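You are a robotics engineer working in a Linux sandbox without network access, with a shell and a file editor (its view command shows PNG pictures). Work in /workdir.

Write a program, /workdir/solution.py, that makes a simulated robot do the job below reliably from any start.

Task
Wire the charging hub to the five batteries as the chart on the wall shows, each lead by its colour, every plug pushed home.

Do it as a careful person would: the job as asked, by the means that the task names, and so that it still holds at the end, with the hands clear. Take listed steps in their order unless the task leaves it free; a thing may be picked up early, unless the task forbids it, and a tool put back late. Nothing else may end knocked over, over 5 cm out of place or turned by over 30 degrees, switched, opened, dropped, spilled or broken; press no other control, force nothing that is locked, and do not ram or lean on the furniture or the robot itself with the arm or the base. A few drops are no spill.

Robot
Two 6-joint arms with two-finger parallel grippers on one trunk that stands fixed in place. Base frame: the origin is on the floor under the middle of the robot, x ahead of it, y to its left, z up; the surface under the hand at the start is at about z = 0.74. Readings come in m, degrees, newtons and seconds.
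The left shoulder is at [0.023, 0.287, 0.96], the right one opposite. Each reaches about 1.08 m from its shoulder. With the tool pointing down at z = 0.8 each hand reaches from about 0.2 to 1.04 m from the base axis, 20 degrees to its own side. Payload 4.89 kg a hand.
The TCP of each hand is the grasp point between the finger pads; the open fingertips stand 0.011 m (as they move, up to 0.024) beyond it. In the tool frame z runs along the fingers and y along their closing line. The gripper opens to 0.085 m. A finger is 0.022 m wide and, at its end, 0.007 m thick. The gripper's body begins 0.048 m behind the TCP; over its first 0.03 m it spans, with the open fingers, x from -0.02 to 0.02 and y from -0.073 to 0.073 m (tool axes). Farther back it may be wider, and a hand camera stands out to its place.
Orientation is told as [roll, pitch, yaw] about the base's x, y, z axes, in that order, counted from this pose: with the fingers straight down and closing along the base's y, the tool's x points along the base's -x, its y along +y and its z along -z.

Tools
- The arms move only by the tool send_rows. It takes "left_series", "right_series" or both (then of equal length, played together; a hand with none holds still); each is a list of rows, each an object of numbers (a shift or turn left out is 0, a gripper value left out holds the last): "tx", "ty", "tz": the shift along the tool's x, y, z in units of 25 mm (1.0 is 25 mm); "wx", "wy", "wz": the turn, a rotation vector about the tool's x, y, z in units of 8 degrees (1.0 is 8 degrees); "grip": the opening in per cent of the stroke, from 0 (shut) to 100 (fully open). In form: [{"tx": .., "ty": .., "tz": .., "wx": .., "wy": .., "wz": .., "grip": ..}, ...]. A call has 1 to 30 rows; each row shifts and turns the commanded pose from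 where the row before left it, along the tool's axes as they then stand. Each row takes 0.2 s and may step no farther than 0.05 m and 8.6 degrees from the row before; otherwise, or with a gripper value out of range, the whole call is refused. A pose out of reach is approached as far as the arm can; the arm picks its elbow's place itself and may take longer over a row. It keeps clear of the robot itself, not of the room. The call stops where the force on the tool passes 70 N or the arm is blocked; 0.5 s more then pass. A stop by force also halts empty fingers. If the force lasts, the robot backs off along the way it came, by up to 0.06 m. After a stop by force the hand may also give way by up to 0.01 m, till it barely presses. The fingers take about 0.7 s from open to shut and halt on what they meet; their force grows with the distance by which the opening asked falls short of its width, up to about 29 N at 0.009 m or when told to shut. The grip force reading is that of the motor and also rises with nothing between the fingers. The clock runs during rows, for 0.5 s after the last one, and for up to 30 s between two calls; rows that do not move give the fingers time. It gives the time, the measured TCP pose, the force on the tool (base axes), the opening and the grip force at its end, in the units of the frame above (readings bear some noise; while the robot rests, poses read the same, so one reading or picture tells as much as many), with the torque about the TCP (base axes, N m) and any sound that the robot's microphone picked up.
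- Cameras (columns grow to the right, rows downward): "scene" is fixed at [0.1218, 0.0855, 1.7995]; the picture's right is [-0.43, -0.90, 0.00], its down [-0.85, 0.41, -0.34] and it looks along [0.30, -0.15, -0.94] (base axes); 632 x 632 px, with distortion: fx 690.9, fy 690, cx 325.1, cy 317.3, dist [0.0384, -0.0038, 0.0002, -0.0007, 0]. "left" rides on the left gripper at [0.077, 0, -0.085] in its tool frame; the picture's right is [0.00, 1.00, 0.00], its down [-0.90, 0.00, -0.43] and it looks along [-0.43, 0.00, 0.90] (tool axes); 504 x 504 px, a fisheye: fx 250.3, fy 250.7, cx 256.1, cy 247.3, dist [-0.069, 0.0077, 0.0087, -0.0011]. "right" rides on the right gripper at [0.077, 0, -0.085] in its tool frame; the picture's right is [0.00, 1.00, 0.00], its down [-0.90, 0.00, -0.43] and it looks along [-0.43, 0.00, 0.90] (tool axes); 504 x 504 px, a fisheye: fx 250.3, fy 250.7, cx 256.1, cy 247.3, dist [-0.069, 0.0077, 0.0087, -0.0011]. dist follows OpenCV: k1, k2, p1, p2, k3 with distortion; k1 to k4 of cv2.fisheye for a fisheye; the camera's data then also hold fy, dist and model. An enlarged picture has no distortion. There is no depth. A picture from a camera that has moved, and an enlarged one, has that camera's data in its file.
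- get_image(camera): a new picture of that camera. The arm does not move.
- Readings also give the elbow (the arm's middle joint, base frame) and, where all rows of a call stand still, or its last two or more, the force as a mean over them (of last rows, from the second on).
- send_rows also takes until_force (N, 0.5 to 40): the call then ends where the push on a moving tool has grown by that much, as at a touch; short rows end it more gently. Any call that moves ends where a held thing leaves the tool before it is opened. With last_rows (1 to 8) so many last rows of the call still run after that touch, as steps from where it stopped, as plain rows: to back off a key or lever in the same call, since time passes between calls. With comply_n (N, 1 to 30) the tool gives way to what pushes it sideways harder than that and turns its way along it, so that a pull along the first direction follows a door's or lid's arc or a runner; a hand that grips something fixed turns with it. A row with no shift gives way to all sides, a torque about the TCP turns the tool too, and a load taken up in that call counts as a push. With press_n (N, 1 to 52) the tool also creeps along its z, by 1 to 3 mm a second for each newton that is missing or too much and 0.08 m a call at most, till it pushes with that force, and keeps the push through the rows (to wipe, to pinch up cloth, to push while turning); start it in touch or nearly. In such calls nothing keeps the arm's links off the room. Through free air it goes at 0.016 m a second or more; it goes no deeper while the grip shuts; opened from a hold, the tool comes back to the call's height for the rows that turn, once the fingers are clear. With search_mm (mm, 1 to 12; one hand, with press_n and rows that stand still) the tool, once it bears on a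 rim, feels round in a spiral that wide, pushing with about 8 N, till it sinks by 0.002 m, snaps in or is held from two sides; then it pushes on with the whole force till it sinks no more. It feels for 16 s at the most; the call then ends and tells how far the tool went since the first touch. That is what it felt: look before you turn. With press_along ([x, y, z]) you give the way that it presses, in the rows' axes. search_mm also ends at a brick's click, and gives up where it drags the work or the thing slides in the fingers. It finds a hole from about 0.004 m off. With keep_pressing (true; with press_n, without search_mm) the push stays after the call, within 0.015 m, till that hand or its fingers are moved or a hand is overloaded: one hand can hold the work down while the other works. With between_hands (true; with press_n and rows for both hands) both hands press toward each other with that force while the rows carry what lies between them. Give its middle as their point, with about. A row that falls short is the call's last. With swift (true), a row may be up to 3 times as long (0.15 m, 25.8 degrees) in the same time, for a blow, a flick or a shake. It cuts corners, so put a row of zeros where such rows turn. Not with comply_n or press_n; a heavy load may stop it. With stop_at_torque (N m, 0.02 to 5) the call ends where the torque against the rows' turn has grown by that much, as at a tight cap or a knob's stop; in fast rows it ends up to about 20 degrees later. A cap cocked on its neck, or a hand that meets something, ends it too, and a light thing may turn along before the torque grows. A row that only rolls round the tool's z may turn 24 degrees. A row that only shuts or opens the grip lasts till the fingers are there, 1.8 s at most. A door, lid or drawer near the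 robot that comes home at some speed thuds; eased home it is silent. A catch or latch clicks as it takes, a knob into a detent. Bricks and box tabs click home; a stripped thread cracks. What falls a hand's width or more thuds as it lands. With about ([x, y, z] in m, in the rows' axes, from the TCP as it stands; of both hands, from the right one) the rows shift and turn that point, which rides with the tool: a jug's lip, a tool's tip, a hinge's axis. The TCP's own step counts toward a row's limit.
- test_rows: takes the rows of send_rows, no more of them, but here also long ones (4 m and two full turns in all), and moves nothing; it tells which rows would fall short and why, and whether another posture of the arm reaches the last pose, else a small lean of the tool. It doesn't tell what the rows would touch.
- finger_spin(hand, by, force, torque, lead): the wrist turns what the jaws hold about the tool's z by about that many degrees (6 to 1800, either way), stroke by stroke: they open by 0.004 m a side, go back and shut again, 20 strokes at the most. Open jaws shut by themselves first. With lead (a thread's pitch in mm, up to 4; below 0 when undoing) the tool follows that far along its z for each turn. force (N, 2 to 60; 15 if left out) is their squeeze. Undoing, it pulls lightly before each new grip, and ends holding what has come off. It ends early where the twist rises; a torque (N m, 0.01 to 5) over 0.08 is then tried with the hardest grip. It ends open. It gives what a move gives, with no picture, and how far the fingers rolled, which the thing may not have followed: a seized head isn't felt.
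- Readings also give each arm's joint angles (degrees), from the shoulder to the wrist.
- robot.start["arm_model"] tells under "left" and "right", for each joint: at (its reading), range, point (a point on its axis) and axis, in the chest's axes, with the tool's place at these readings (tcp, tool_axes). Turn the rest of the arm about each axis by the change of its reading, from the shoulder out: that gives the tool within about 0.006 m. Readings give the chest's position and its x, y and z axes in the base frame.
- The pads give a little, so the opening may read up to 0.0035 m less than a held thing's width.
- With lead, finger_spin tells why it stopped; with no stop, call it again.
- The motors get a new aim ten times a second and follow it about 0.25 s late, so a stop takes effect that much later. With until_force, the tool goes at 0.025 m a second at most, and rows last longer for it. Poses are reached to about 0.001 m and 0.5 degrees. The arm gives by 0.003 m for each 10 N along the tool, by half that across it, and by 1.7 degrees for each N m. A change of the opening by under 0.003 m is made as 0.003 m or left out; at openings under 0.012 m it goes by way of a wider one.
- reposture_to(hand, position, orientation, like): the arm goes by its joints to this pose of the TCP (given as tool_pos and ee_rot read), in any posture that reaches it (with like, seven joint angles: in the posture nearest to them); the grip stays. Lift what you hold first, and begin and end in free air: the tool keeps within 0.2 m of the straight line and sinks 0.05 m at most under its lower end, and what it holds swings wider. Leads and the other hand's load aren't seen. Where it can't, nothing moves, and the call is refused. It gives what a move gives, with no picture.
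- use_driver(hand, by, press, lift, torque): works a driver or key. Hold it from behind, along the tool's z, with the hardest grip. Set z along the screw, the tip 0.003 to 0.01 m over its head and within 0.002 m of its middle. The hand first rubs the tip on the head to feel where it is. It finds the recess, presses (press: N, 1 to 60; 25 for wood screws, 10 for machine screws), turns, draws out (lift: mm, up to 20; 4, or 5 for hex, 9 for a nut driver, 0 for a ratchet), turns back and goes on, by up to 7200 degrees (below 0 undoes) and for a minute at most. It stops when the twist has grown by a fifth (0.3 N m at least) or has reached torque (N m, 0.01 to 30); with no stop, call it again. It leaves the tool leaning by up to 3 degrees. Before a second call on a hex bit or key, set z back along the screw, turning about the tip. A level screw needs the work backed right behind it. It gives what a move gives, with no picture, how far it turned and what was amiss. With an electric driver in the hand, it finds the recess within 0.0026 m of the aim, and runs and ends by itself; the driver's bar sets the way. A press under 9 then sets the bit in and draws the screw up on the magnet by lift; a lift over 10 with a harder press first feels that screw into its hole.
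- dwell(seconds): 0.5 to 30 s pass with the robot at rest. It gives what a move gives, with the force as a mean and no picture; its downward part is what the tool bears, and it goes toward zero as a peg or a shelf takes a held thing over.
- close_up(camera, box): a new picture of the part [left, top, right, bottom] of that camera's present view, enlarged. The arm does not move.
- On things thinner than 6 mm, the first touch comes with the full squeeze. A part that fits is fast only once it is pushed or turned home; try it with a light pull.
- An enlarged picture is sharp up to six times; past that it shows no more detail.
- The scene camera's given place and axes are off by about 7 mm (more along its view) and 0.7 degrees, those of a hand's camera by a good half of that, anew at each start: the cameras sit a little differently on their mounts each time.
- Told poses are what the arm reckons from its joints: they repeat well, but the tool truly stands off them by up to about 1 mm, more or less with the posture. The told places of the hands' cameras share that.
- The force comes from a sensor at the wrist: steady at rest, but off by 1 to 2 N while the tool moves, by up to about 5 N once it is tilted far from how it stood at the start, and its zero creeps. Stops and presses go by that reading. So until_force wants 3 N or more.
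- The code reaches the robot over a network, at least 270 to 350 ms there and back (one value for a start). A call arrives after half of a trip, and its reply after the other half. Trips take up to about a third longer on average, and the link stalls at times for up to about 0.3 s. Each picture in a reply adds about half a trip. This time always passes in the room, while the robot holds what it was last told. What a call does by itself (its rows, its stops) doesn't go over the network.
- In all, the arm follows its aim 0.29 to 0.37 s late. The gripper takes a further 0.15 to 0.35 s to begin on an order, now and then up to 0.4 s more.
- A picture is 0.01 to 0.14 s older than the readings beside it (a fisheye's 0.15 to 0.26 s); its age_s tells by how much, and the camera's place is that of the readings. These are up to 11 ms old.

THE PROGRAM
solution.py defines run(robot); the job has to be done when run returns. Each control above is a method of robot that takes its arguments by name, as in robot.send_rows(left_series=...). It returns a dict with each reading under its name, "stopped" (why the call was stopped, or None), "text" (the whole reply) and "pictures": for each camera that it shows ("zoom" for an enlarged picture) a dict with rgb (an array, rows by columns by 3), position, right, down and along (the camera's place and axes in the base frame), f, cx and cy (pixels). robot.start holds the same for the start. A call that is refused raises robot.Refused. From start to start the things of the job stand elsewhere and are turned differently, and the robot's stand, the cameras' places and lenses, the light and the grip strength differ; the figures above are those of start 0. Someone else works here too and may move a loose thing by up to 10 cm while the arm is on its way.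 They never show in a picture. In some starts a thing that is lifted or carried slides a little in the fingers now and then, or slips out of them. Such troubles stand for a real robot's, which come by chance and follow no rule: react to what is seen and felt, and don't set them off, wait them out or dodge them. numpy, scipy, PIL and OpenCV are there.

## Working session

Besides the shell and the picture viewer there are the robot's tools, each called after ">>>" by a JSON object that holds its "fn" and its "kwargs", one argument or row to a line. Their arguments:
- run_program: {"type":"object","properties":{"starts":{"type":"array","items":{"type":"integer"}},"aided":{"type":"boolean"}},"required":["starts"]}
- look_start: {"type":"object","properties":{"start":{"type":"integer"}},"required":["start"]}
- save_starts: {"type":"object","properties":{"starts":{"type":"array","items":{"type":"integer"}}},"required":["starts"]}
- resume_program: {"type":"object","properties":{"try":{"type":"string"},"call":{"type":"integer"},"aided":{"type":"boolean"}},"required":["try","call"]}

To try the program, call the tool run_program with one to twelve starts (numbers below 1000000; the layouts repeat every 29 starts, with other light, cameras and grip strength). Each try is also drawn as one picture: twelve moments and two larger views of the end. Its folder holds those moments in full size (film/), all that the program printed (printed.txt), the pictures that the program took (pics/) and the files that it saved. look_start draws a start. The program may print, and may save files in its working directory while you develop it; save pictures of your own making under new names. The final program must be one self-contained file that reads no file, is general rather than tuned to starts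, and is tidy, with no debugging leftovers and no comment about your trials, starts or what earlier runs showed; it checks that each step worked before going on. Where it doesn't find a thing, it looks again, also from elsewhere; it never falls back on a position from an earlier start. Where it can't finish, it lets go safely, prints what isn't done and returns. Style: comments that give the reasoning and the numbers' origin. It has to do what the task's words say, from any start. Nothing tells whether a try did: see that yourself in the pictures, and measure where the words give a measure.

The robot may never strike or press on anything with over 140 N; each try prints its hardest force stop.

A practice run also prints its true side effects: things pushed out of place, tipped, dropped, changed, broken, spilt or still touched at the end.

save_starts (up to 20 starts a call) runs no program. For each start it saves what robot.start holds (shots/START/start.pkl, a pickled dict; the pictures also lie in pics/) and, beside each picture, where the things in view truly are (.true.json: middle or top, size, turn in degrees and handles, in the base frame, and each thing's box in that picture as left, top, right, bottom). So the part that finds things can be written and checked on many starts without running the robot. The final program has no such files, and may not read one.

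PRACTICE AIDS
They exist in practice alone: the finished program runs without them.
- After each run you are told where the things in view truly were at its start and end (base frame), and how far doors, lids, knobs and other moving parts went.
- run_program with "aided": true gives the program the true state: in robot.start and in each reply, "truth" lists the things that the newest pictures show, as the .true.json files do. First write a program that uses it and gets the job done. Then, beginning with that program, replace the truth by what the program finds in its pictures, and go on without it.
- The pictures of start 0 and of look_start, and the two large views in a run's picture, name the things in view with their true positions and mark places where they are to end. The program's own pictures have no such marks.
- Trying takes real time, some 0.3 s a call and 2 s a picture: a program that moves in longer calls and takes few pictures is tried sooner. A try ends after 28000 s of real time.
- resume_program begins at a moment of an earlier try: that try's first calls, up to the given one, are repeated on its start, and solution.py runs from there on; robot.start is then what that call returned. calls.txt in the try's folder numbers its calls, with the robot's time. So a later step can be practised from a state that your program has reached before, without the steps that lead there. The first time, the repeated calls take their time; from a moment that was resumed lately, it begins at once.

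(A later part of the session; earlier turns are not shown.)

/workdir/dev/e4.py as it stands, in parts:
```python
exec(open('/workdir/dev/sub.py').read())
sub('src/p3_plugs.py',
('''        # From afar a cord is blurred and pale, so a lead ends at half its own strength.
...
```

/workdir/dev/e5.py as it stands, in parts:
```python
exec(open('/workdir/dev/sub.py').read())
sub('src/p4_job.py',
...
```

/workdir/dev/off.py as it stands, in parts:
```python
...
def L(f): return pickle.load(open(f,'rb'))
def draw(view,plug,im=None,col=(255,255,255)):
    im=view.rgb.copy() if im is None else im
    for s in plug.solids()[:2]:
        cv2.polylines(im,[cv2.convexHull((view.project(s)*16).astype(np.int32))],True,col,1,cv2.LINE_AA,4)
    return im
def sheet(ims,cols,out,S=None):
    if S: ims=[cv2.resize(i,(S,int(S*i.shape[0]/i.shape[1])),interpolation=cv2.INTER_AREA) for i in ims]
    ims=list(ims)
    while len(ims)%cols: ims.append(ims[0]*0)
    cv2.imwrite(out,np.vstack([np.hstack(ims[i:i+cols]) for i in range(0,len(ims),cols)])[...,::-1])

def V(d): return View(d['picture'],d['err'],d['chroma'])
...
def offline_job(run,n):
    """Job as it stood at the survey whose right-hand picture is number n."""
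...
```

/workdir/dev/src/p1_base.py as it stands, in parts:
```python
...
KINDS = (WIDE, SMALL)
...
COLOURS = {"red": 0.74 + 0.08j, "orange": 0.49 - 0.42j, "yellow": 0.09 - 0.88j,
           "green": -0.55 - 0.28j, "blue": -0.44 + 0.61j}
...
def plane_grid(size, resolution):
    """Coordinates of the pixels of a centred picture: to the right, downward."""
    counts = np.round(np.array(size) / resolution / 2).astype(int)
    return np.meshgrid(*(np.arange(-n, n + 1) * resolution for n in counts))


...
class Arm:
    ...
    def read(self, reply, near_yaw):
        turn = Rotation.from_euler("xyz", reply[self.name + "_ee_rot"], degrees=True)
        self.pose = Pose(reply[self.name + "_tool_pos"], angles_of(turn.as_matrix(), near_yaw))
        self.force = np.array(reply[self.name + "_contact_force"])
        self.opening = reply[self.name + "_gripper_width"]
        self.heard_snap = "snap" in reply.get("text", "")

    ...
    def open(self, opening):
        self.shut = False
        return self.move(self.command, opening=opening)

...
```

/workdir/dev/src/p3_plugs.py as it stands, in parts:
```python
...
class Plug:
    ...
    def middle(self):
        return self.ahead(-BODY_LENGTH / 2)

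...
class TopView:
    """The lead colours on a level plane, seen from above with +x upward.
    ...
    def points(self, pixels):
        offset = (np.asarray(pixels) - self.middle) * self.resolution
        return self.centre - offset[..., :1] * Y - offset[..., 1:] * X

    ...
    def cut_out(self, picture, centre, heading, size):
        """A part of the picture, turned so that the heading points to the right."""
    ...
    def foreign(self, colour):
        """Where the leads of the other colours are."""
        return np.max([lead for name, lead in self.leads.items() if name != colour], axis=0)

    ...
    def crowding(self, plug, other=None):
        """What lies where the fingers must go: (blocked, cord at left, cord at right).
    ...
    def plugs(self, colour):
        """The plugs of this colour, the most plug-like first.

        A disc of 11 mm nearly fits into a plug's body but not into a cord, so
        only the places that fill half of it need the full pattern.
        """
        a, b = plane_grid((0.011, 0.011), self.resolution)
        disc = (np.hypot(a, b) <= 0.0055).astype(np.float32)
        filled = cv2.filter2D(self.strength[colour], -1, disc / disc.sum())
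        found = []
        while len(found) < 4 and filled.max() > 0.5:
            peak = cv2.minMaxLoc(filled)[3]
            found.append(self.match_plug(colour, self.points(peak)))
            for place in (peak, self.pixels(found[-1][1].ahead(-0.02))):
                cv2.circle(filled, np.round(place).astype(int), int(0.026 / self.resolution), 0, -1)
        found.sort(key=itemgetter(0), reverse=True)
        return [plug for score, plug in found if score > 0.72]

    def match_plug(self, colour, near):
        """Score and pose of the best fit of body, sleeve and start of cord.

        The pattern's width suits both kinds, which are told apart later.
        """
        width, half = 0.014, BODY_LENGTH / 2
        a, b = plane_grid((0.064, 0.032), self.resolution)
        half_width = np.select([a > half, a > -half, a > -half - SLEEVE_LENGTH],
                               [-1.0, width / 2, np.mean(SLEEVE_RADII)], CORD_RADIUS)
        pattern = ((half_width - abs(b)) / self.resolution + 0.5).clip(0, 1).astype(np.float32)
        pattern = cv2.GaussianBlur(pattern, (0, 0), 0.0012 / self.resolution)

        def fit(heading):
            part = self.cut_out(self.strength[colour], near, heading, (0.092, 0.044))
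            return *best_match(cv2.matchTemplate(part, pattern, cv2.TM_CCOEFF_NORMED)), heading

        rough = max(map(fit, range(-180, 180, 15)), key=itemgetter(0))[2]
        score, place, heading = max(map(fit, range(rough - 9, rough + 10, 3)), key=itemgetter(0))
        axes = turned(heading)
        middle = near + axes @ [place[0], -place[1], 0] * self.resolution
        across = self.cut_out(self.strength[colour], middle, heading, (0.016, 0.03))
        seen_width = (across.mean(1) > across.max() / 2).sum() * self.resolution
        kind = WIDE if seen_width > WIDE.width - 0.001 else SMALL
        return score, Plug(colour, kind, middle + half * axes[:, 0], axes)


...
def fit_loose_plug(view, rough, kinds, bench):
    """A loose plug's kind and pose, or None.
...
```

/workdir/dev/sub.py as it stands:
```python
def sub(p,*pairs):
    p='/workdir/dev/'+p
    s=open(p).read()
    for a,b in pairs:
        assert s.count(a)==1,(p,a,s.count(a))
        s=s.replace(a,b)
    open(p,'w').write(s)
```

View /workdir/v/b.png

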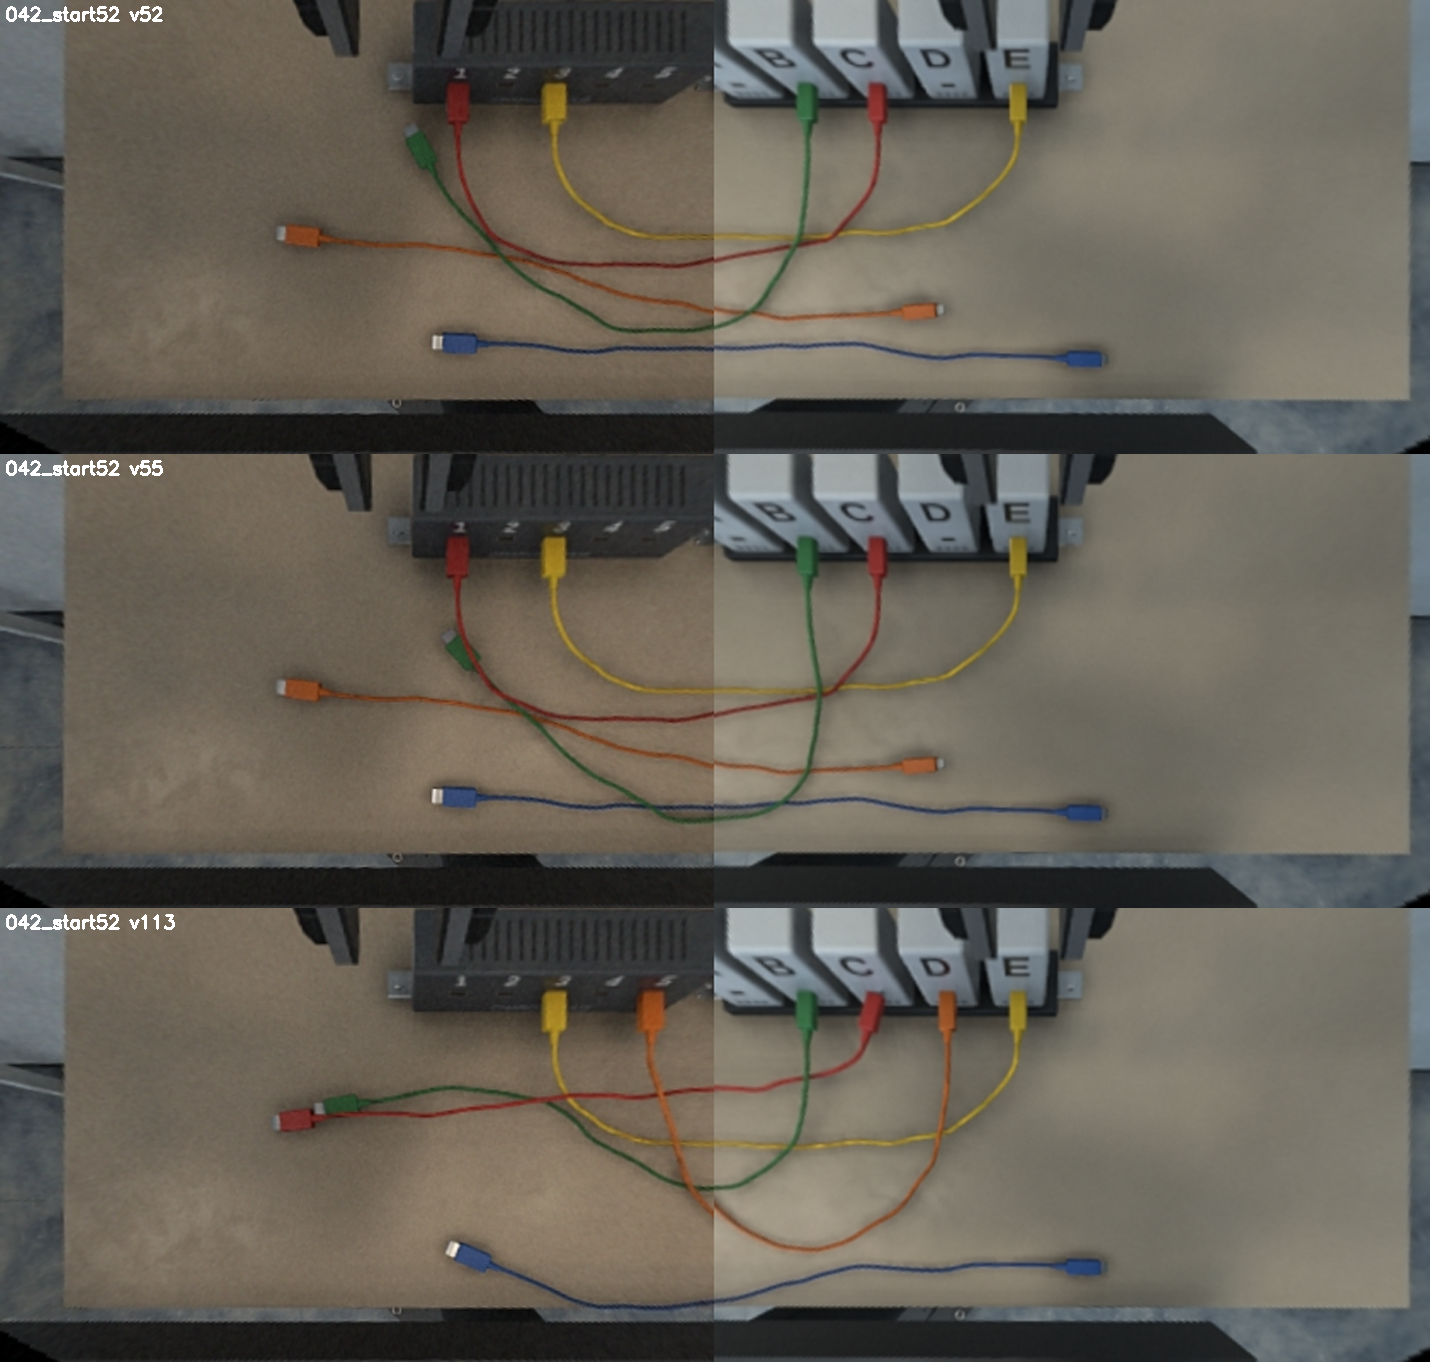

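View /workdir/v/a.png

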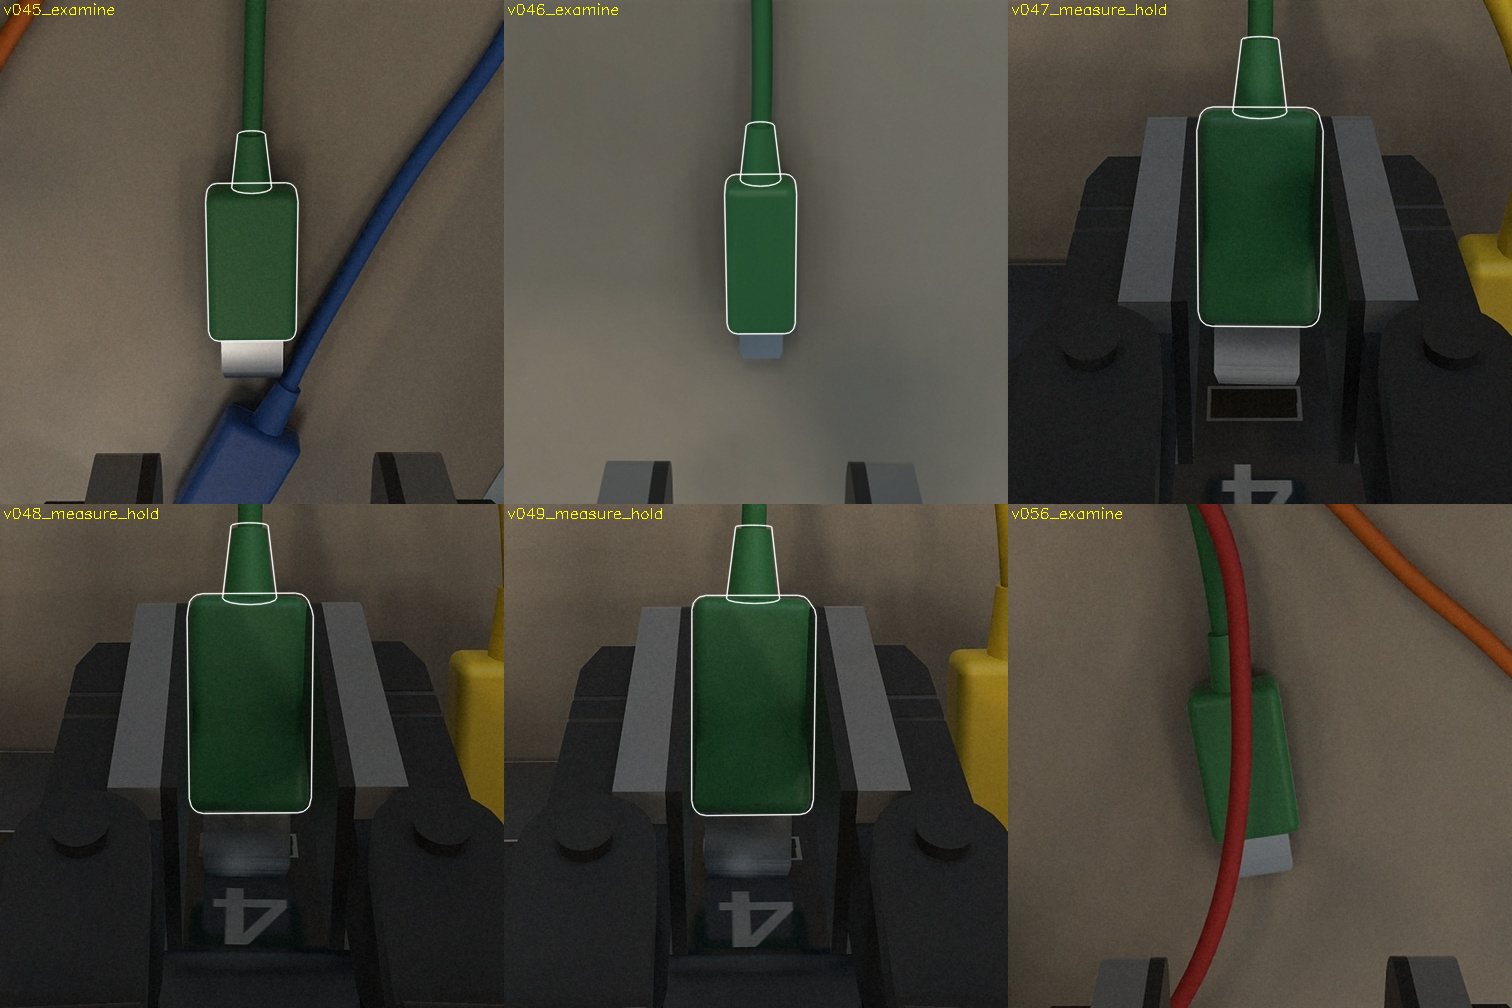

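```bash
cd /workdir; cat > /tmp/a.py <<'E'
import re,glob,numpy as np
rows=[]
for f in sorted(glob.glob('/workdir/runs/03[2-4]*/log.txt')+glob.glob('/workdir/runs/042*/log.txt')):
    cur=None
    for l in open(f):
        if re.search(r'plug_in (left|right)',l): cur=dict(run=f.split('/')[3],n=l.split()[0],fits=[],push=0)
        if cur is None: continue
        m=re.search(r'measure_hold <(\w+) (\w+) .*a\[([^\]]*)\]> ([\d.]+) moved \[([^\]]*)\].*true yaw ([-\d.]+) tilt (\d+)',l)
        if m: cur['fits'].append((m.group(2),list(map(float,m.group(3).split()))[1:],float(m.group(4)),list(map(float,m.group(5).split())),int(m.group(7))-90))
        if re.search(r' 12 (True|False) tip',l): cur['push']+=1
        m=re.search(r'plug_in -> (\w+)',l)
        if m: cur['ok']=m.group(1); rows.append(cur); cur=None
print(len(rows),sum(r['push']==1 and r['ok']=='True' for r in rows))
for r in rows:
    if r['fits'] and (r['push']!=1 or r['ok']!='True' or abs(r['fits'][0][1][1])>6): print(r['run'],r['n'],r['fits'][0],r['push'],r['ok'])
E
python /tmp/a.py
```

```text
398 371
033_start18 117 ('small', [-1.1, 0.4], 0.88, [1.6, 0.8, -0.3], 0) 2 True
033_start18 243 ('small', [-0.9, 1.1], 0.91, [1.2, 1.0, -0.1], 1) 2 True
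033_start24 313 ('small', [-1.2, -0.5], 0.74, [0.5, 0.5, -0.4], 0) 2 True
033_start3 77 ('small', [-2.1, -3.5], 0.71, [0.1, 2.4, -0.8], 0) 2 True
033_start3 172 ('wide', [-0.1, 11.4], 0.9, [0.9, -1.2, 3.2], 14) 1 True
033_start3 182 ('small', [-1.6, 2.1], 0.71, [0.2, 1.5, 0.6], 5) 2 True
033_start4 140 ('small', [1.5, -1.2], 0.86, [0.2, 0.5, -0.8], 0) 2 True
033_start7 331 ('small', [-0.7, -0.1], 0.75, [-1.9, -0.8, -0.5], 0) 2 True
033_start8 198 ('small', [0.2, 1.3], 0.87, [-1.4, -1.0, -0.4], 0) 2 True
033_start8 264 ('small', [1.2, 5.5], 0.76, [-0.9, -0.4, 1.0], 2) 4 True
033_start8 376 ('small', [0.2, 1.0], 0.88, [-0.9, -0.5, -0.3], -2) 2 True
034_start1 407 ('small', [-4.0, -1.0], 0.74, [0.8, 1.2, -0.3], 0) 2 True
034_start10 100 ('small', [0.3, -1.0], 0.77, [-0.7, -0.2, -0.5], 0) 4 True
034_start10 228 ('small', [-1.5, 1.2], 0.73, [-0.7, -0.6, -0.1], 1) 2 True
034_start10 311 ('small', [-0.4, 1.3], 0.75, [-0.7, -0.9, -0.2], 1) 2 True
034_start13 58 ('small', [-1.4, 0.9], 0.84, [0.2, 0.2, -0.1], 2) 2 True
034_start13 106 ('small', [-1.3, 1.2], 0.8, [0.2, -0.0, -0.1], 1) 2 True
034_start13 235 ('small', [-1.3, 0.3], 0.76, [-0.2, 0.3, -0.4], 1) 2 True
034_start26 238 ('wide', [3.7, 6.2], 0.86, [0.4, -0.1, 1.2], 4) 1 True
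034_start27 197 ('small', [2.0, -0.9], 0.81, [-1.6, 0.4, -0.6], -1) 2 True
034_start5 113 ('small', [-2.0, 0.9], 0.81, [0.9, 0.3, -0.1], 0) 2 True
034_start5 355 ('small', [-2.6, 7.5], 0.78, [1.0, 0.6, 2.0], 8) 1 True
034_start5 614 ('small', [10.7, 6.4], 0.87, [-0.4, 0.4, 1.9], 6) 1 True
034_start8 162 ('small', [-1.6, 0.1], 0.87, [-1.6, -0.6, -0.7], 0) 2 True
034_start8 338 ('small', [0.6, -0.5], 0.84, [-2.6, -0.6, -1.0], -1) 2 True
042_start37 229 ('small', [-0.6, -0.0], 0.91, [-1.3, -0.3, -0.5], 0) 2 True
042_start51 126 ('small', [-5.0, -0.2], 0.69, [0.5, 1.5, -0.1], 0) 2 True
042_start52 97 ('small', [0.4, 2.4], 0.79, [-1.7, -0.9, 0.2], 3) 2 True
042_start52 178 ('wide', [1.1, 15.2], 0.91, [1.3, -0.0, 3.9], 26) 2 False
```

```bash
cd /workdir/dev; cat > /tmp/ed.py <<'E'
exec(open('/workdir/dev/sub.py').read())
sub('src/p3_plugs.py',
('''        only the places that fill half of it need the full pattern.
        """
        a, b = plane_grid((0.011, 0.011), self.resolution)
        disc = (np.hypot(a, b) <= 0.0055).astype(np.float32)
        filled = cv2.filter2D(self.strength[colour], -1, disc / disc.sum())
''','''        only the places that fill half of it need the full pattern.  Gaps that
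        other leads' cords cut into the colour are closed first.
        """
        a, b = plane_grid((0.011, 0.011), self.resolution)
        disc = (np.hypot(a, b) <= 0.0055).astype(np.uint8)
        hidden = cv2.dilate(self.foreign(colour), np.ones((3, 3))) > 0
        strength = np.where(hidden, cv2.morphologyEx(self.strength[colour], cv2.MORPH_CLOSE, disc),
                            self.strength[colour])
        filled = cv2.filter2D(strength, -1, disc / disc.sum())
'''),
('''self.match_plug(colour, self.points(peak))''','''self.match_plug(colour, strength, self.points(peak))'''),
('''    def match_plug(self, colour, near):''','''    def match_plug(self, colour, strength, near):'''),
('''            part = self.cut_out(self.strength[colour], near,''','''            part = self.cut_out(strength, near,'''),
('''        across = self.cut_out(self.strength[colour], middle,''','''        across = self.cut_out(strength, middle,'''))
E
cp -r src /tmp/src_old; python /tmp/ed.py; cat > /tmp/t.py <<'E'
exec(open('/workdir/dev/off.py').read())
import os,re
# all examine pictures that gave no plug before
ims=[]
for run in sorted(glob.glob('/workdir/runs/03[2-4]*')+glob.glob('/workdir/runs/042*')):
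    last=None
    for f in sorted(glob.glob(run+'/v*_examine.pkl')):
        d=L(f)
        if 'guess' in d: continue
        if last is not None and np.linalg.norm(last-d['point'])<0.005: continue
        last=d['point']
        view=V(d); top=TopView([view],np.append(d['point'][:2],d['bench']+0.006),(0.12,0.12),0.001)
        c=[p for col in COLOURS for p in top.plugs(col) if np.linalg.norm(p.middle-d['point'])<0.02]
        im=view.rgb.copy(); res=None
        if c:
            res=fit_loose_plug(view,c[0],list(KINDS),d['bench'])
            if res: draw(view,res,im)
        print(f[14:],len(c),res and (res.colour,res.kind.name,round(res.heading),round(res.roll)),res and top.crowding(res)[0]); ims.append(im)
sheet(ims,5,'/workdir/v/a.png',300)
# surveys: do the found plugs change?
n=bad=0
for run in sorted(glob.glob('/workdir/runs/034*')+glob.glob('/workdir/runs/042*')):
    for l in open(run+'/log.txt'):
        m=re.search(r'survey v(\d+) real \d+ (.*)',l)
        if not m or (n:=n+1)%3 and 'MISSING' not in l: continue
        old={a:np.array(list(map(float,b.split(',')))) for a,b in re.findall(r'(\w\w)\(([^)]*)\)',m.group(2))}
        j,loose=offline_job(os.path.basename(run),int(m.group(1)))
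        new={p.colour[0]+p.kind.name[0].upper():np.array([(p.middle[0]-j.middle[0])*1000,p.middle[1]*1000,p.heading]) for p in loose}
        if old.keys()!=new.keys() or any(abs((old[k]-new[k]+180)%360-180).max()>7 for k in old):
            bad+=1; print(run[14:],m.group(1),'MISSING' in l,{k:new[k].round() for k in new if k not in old or abs((old[k]-new[k]+180)%360-180).max()>7},{k:old[k] for k in old if k not in new or abs((old[k]-new[k]+180)%360-180).max()>7})
print(n,bad)
E
python /tmp/t.py
```

```text
034_start1/v080_examine.pkl 0 None None
034_start1/v085_examine.pkl 0 None None
034_start5/v057_examine.pkl 1 ('red', 'wide', 69, 85) True
042_start52/v056_examine.pkl 1 ('green', 'wide', 42, 0) True
034_start1 073 True {'bW': array([-151.,   21.,   63.])} {}
034_start1 077 True {'bW': array([-150.,   20.,   63.])} {}
034_start1 079 True {'bW': array([-149.,   20.,   60.])} {}
034_start1 082 True {'bW': array([-150.,   20.,   63.])} {}
034_start1 084 True {'bW': array([-149.,   21.,   57.])} {}
042_start43 052 False {} {'oW': array([-27.,  18.,   6.])}
042_start52 058 False {'gW': array([-86., 112.,  39.])} {'gW': array([-86., 114.,  30.])}
042_start52 070 False {'gW': array([-86., 113.,  39.])} {'gW': array([-86., 114.,  30.])}
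042_start52 082 False {'gW': array([-86., 113.,  42.])} {'gW': array([-86., 114.,  33.])}
042_start52 094 False {'gW': array([ -86.,  113., -138.])} {'gW': array([-86., 114.,  30.])}
301 10
```

View /workdir/v/a.png

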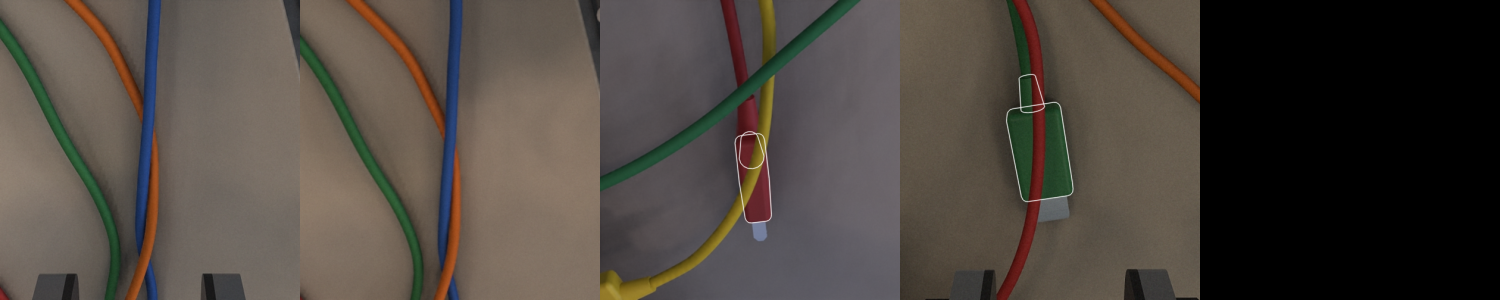

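```bash
cd /workdir; ls dev dev/src; diff -r dev/src dev/src_042; wc -l dev/src/*.py; cat dev/build.sh
```

```text
dev:
brief.sh
build.sh
cover.py
dbg.py
dbg0.py
e1.py
e10.py
e11.py
e12.py
e13.py
e2.py
e3.py
e4.py
e5.py
e6.py
e7.py
e8.py
e9.py
exp1.py
exphead.py
explib.py
f.sh
lint.py
mkresume.sh
mont.py
off.py
order.py
pushes.py
resume.py
resume_tpl.py
shapes.py
short.sh
src
src_011
src_013
src_023
src_030
src_032
src_034
src_042
stations.pkl
sub.py
t1.py
t2.py
tops.py

dev/src:
p1_base.py
p2_station.py
p3_plugs.py
p4_job.py
diff -r dev/src/p3_plugs.py dev/src_042/p3_plugs.py
214,215c214
<         only the places that fill half of it need the full pattern.  Gaps that
<         other leads' cords cut into the colour are closed first.
---
>         only the places that fill half of it need the full pattern.
218,222c217,218
<         disc = (np.hypot(a, b) <= 0.0055).astype(np.uint8)
<         hidden = cv2.dilate(self.foreign(colour), np.ones((3, 3))) > 0
<         strength = np.where(hidden, cv2.morphologyEx(self.strength[colour], cv2.MORPH_CLOSE, disc),
<                             self.strength[colour])
<         filled = cv2.filter2D(strength, -1, disc / disc.sum())
---
>         disc = (np.hypot(a, b) <= 0.0055).astype(np.float32)
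>         filled = cv2.filter2D(self.strength[colour], -1, disc / disc.sum())
226c222
<             found.append(self.match_plug(colour, strength, self.points(peak)))
---
>             found.append(self.match_plug(colour, self.points(peak)))
232c228
<     def match_plug(self, colour, strength, near):
---
>     def match_plug(self, colour, near):
245c241
<             part = self.cut_out(strength, near, heading, (0.092, 0.044))
---
>             part = self.cut_out(self.strength[colour], near, heading, (0.092, 0.044))
252c248
<         across = self.cut_out(strength, middle, heading, (0.016, 0.03))
---
>         across = self.cut_out(self.strength[colour], middle, heading, (0.016, 0.03))
  368 dev/src/p1_base.py
  136 dev/src/p2_station.py
  358 dev/src/p3_plugs.py
  892 dev/src/p4_job.py
 1754 total
#!/bin/bash
# build.sh [extra files]: solution.py = the parts (+ debugging or experiment files)
cd /workdir; cat dev/src/p*.py "$@" > solution.py; python -m py_compile solution.py
```

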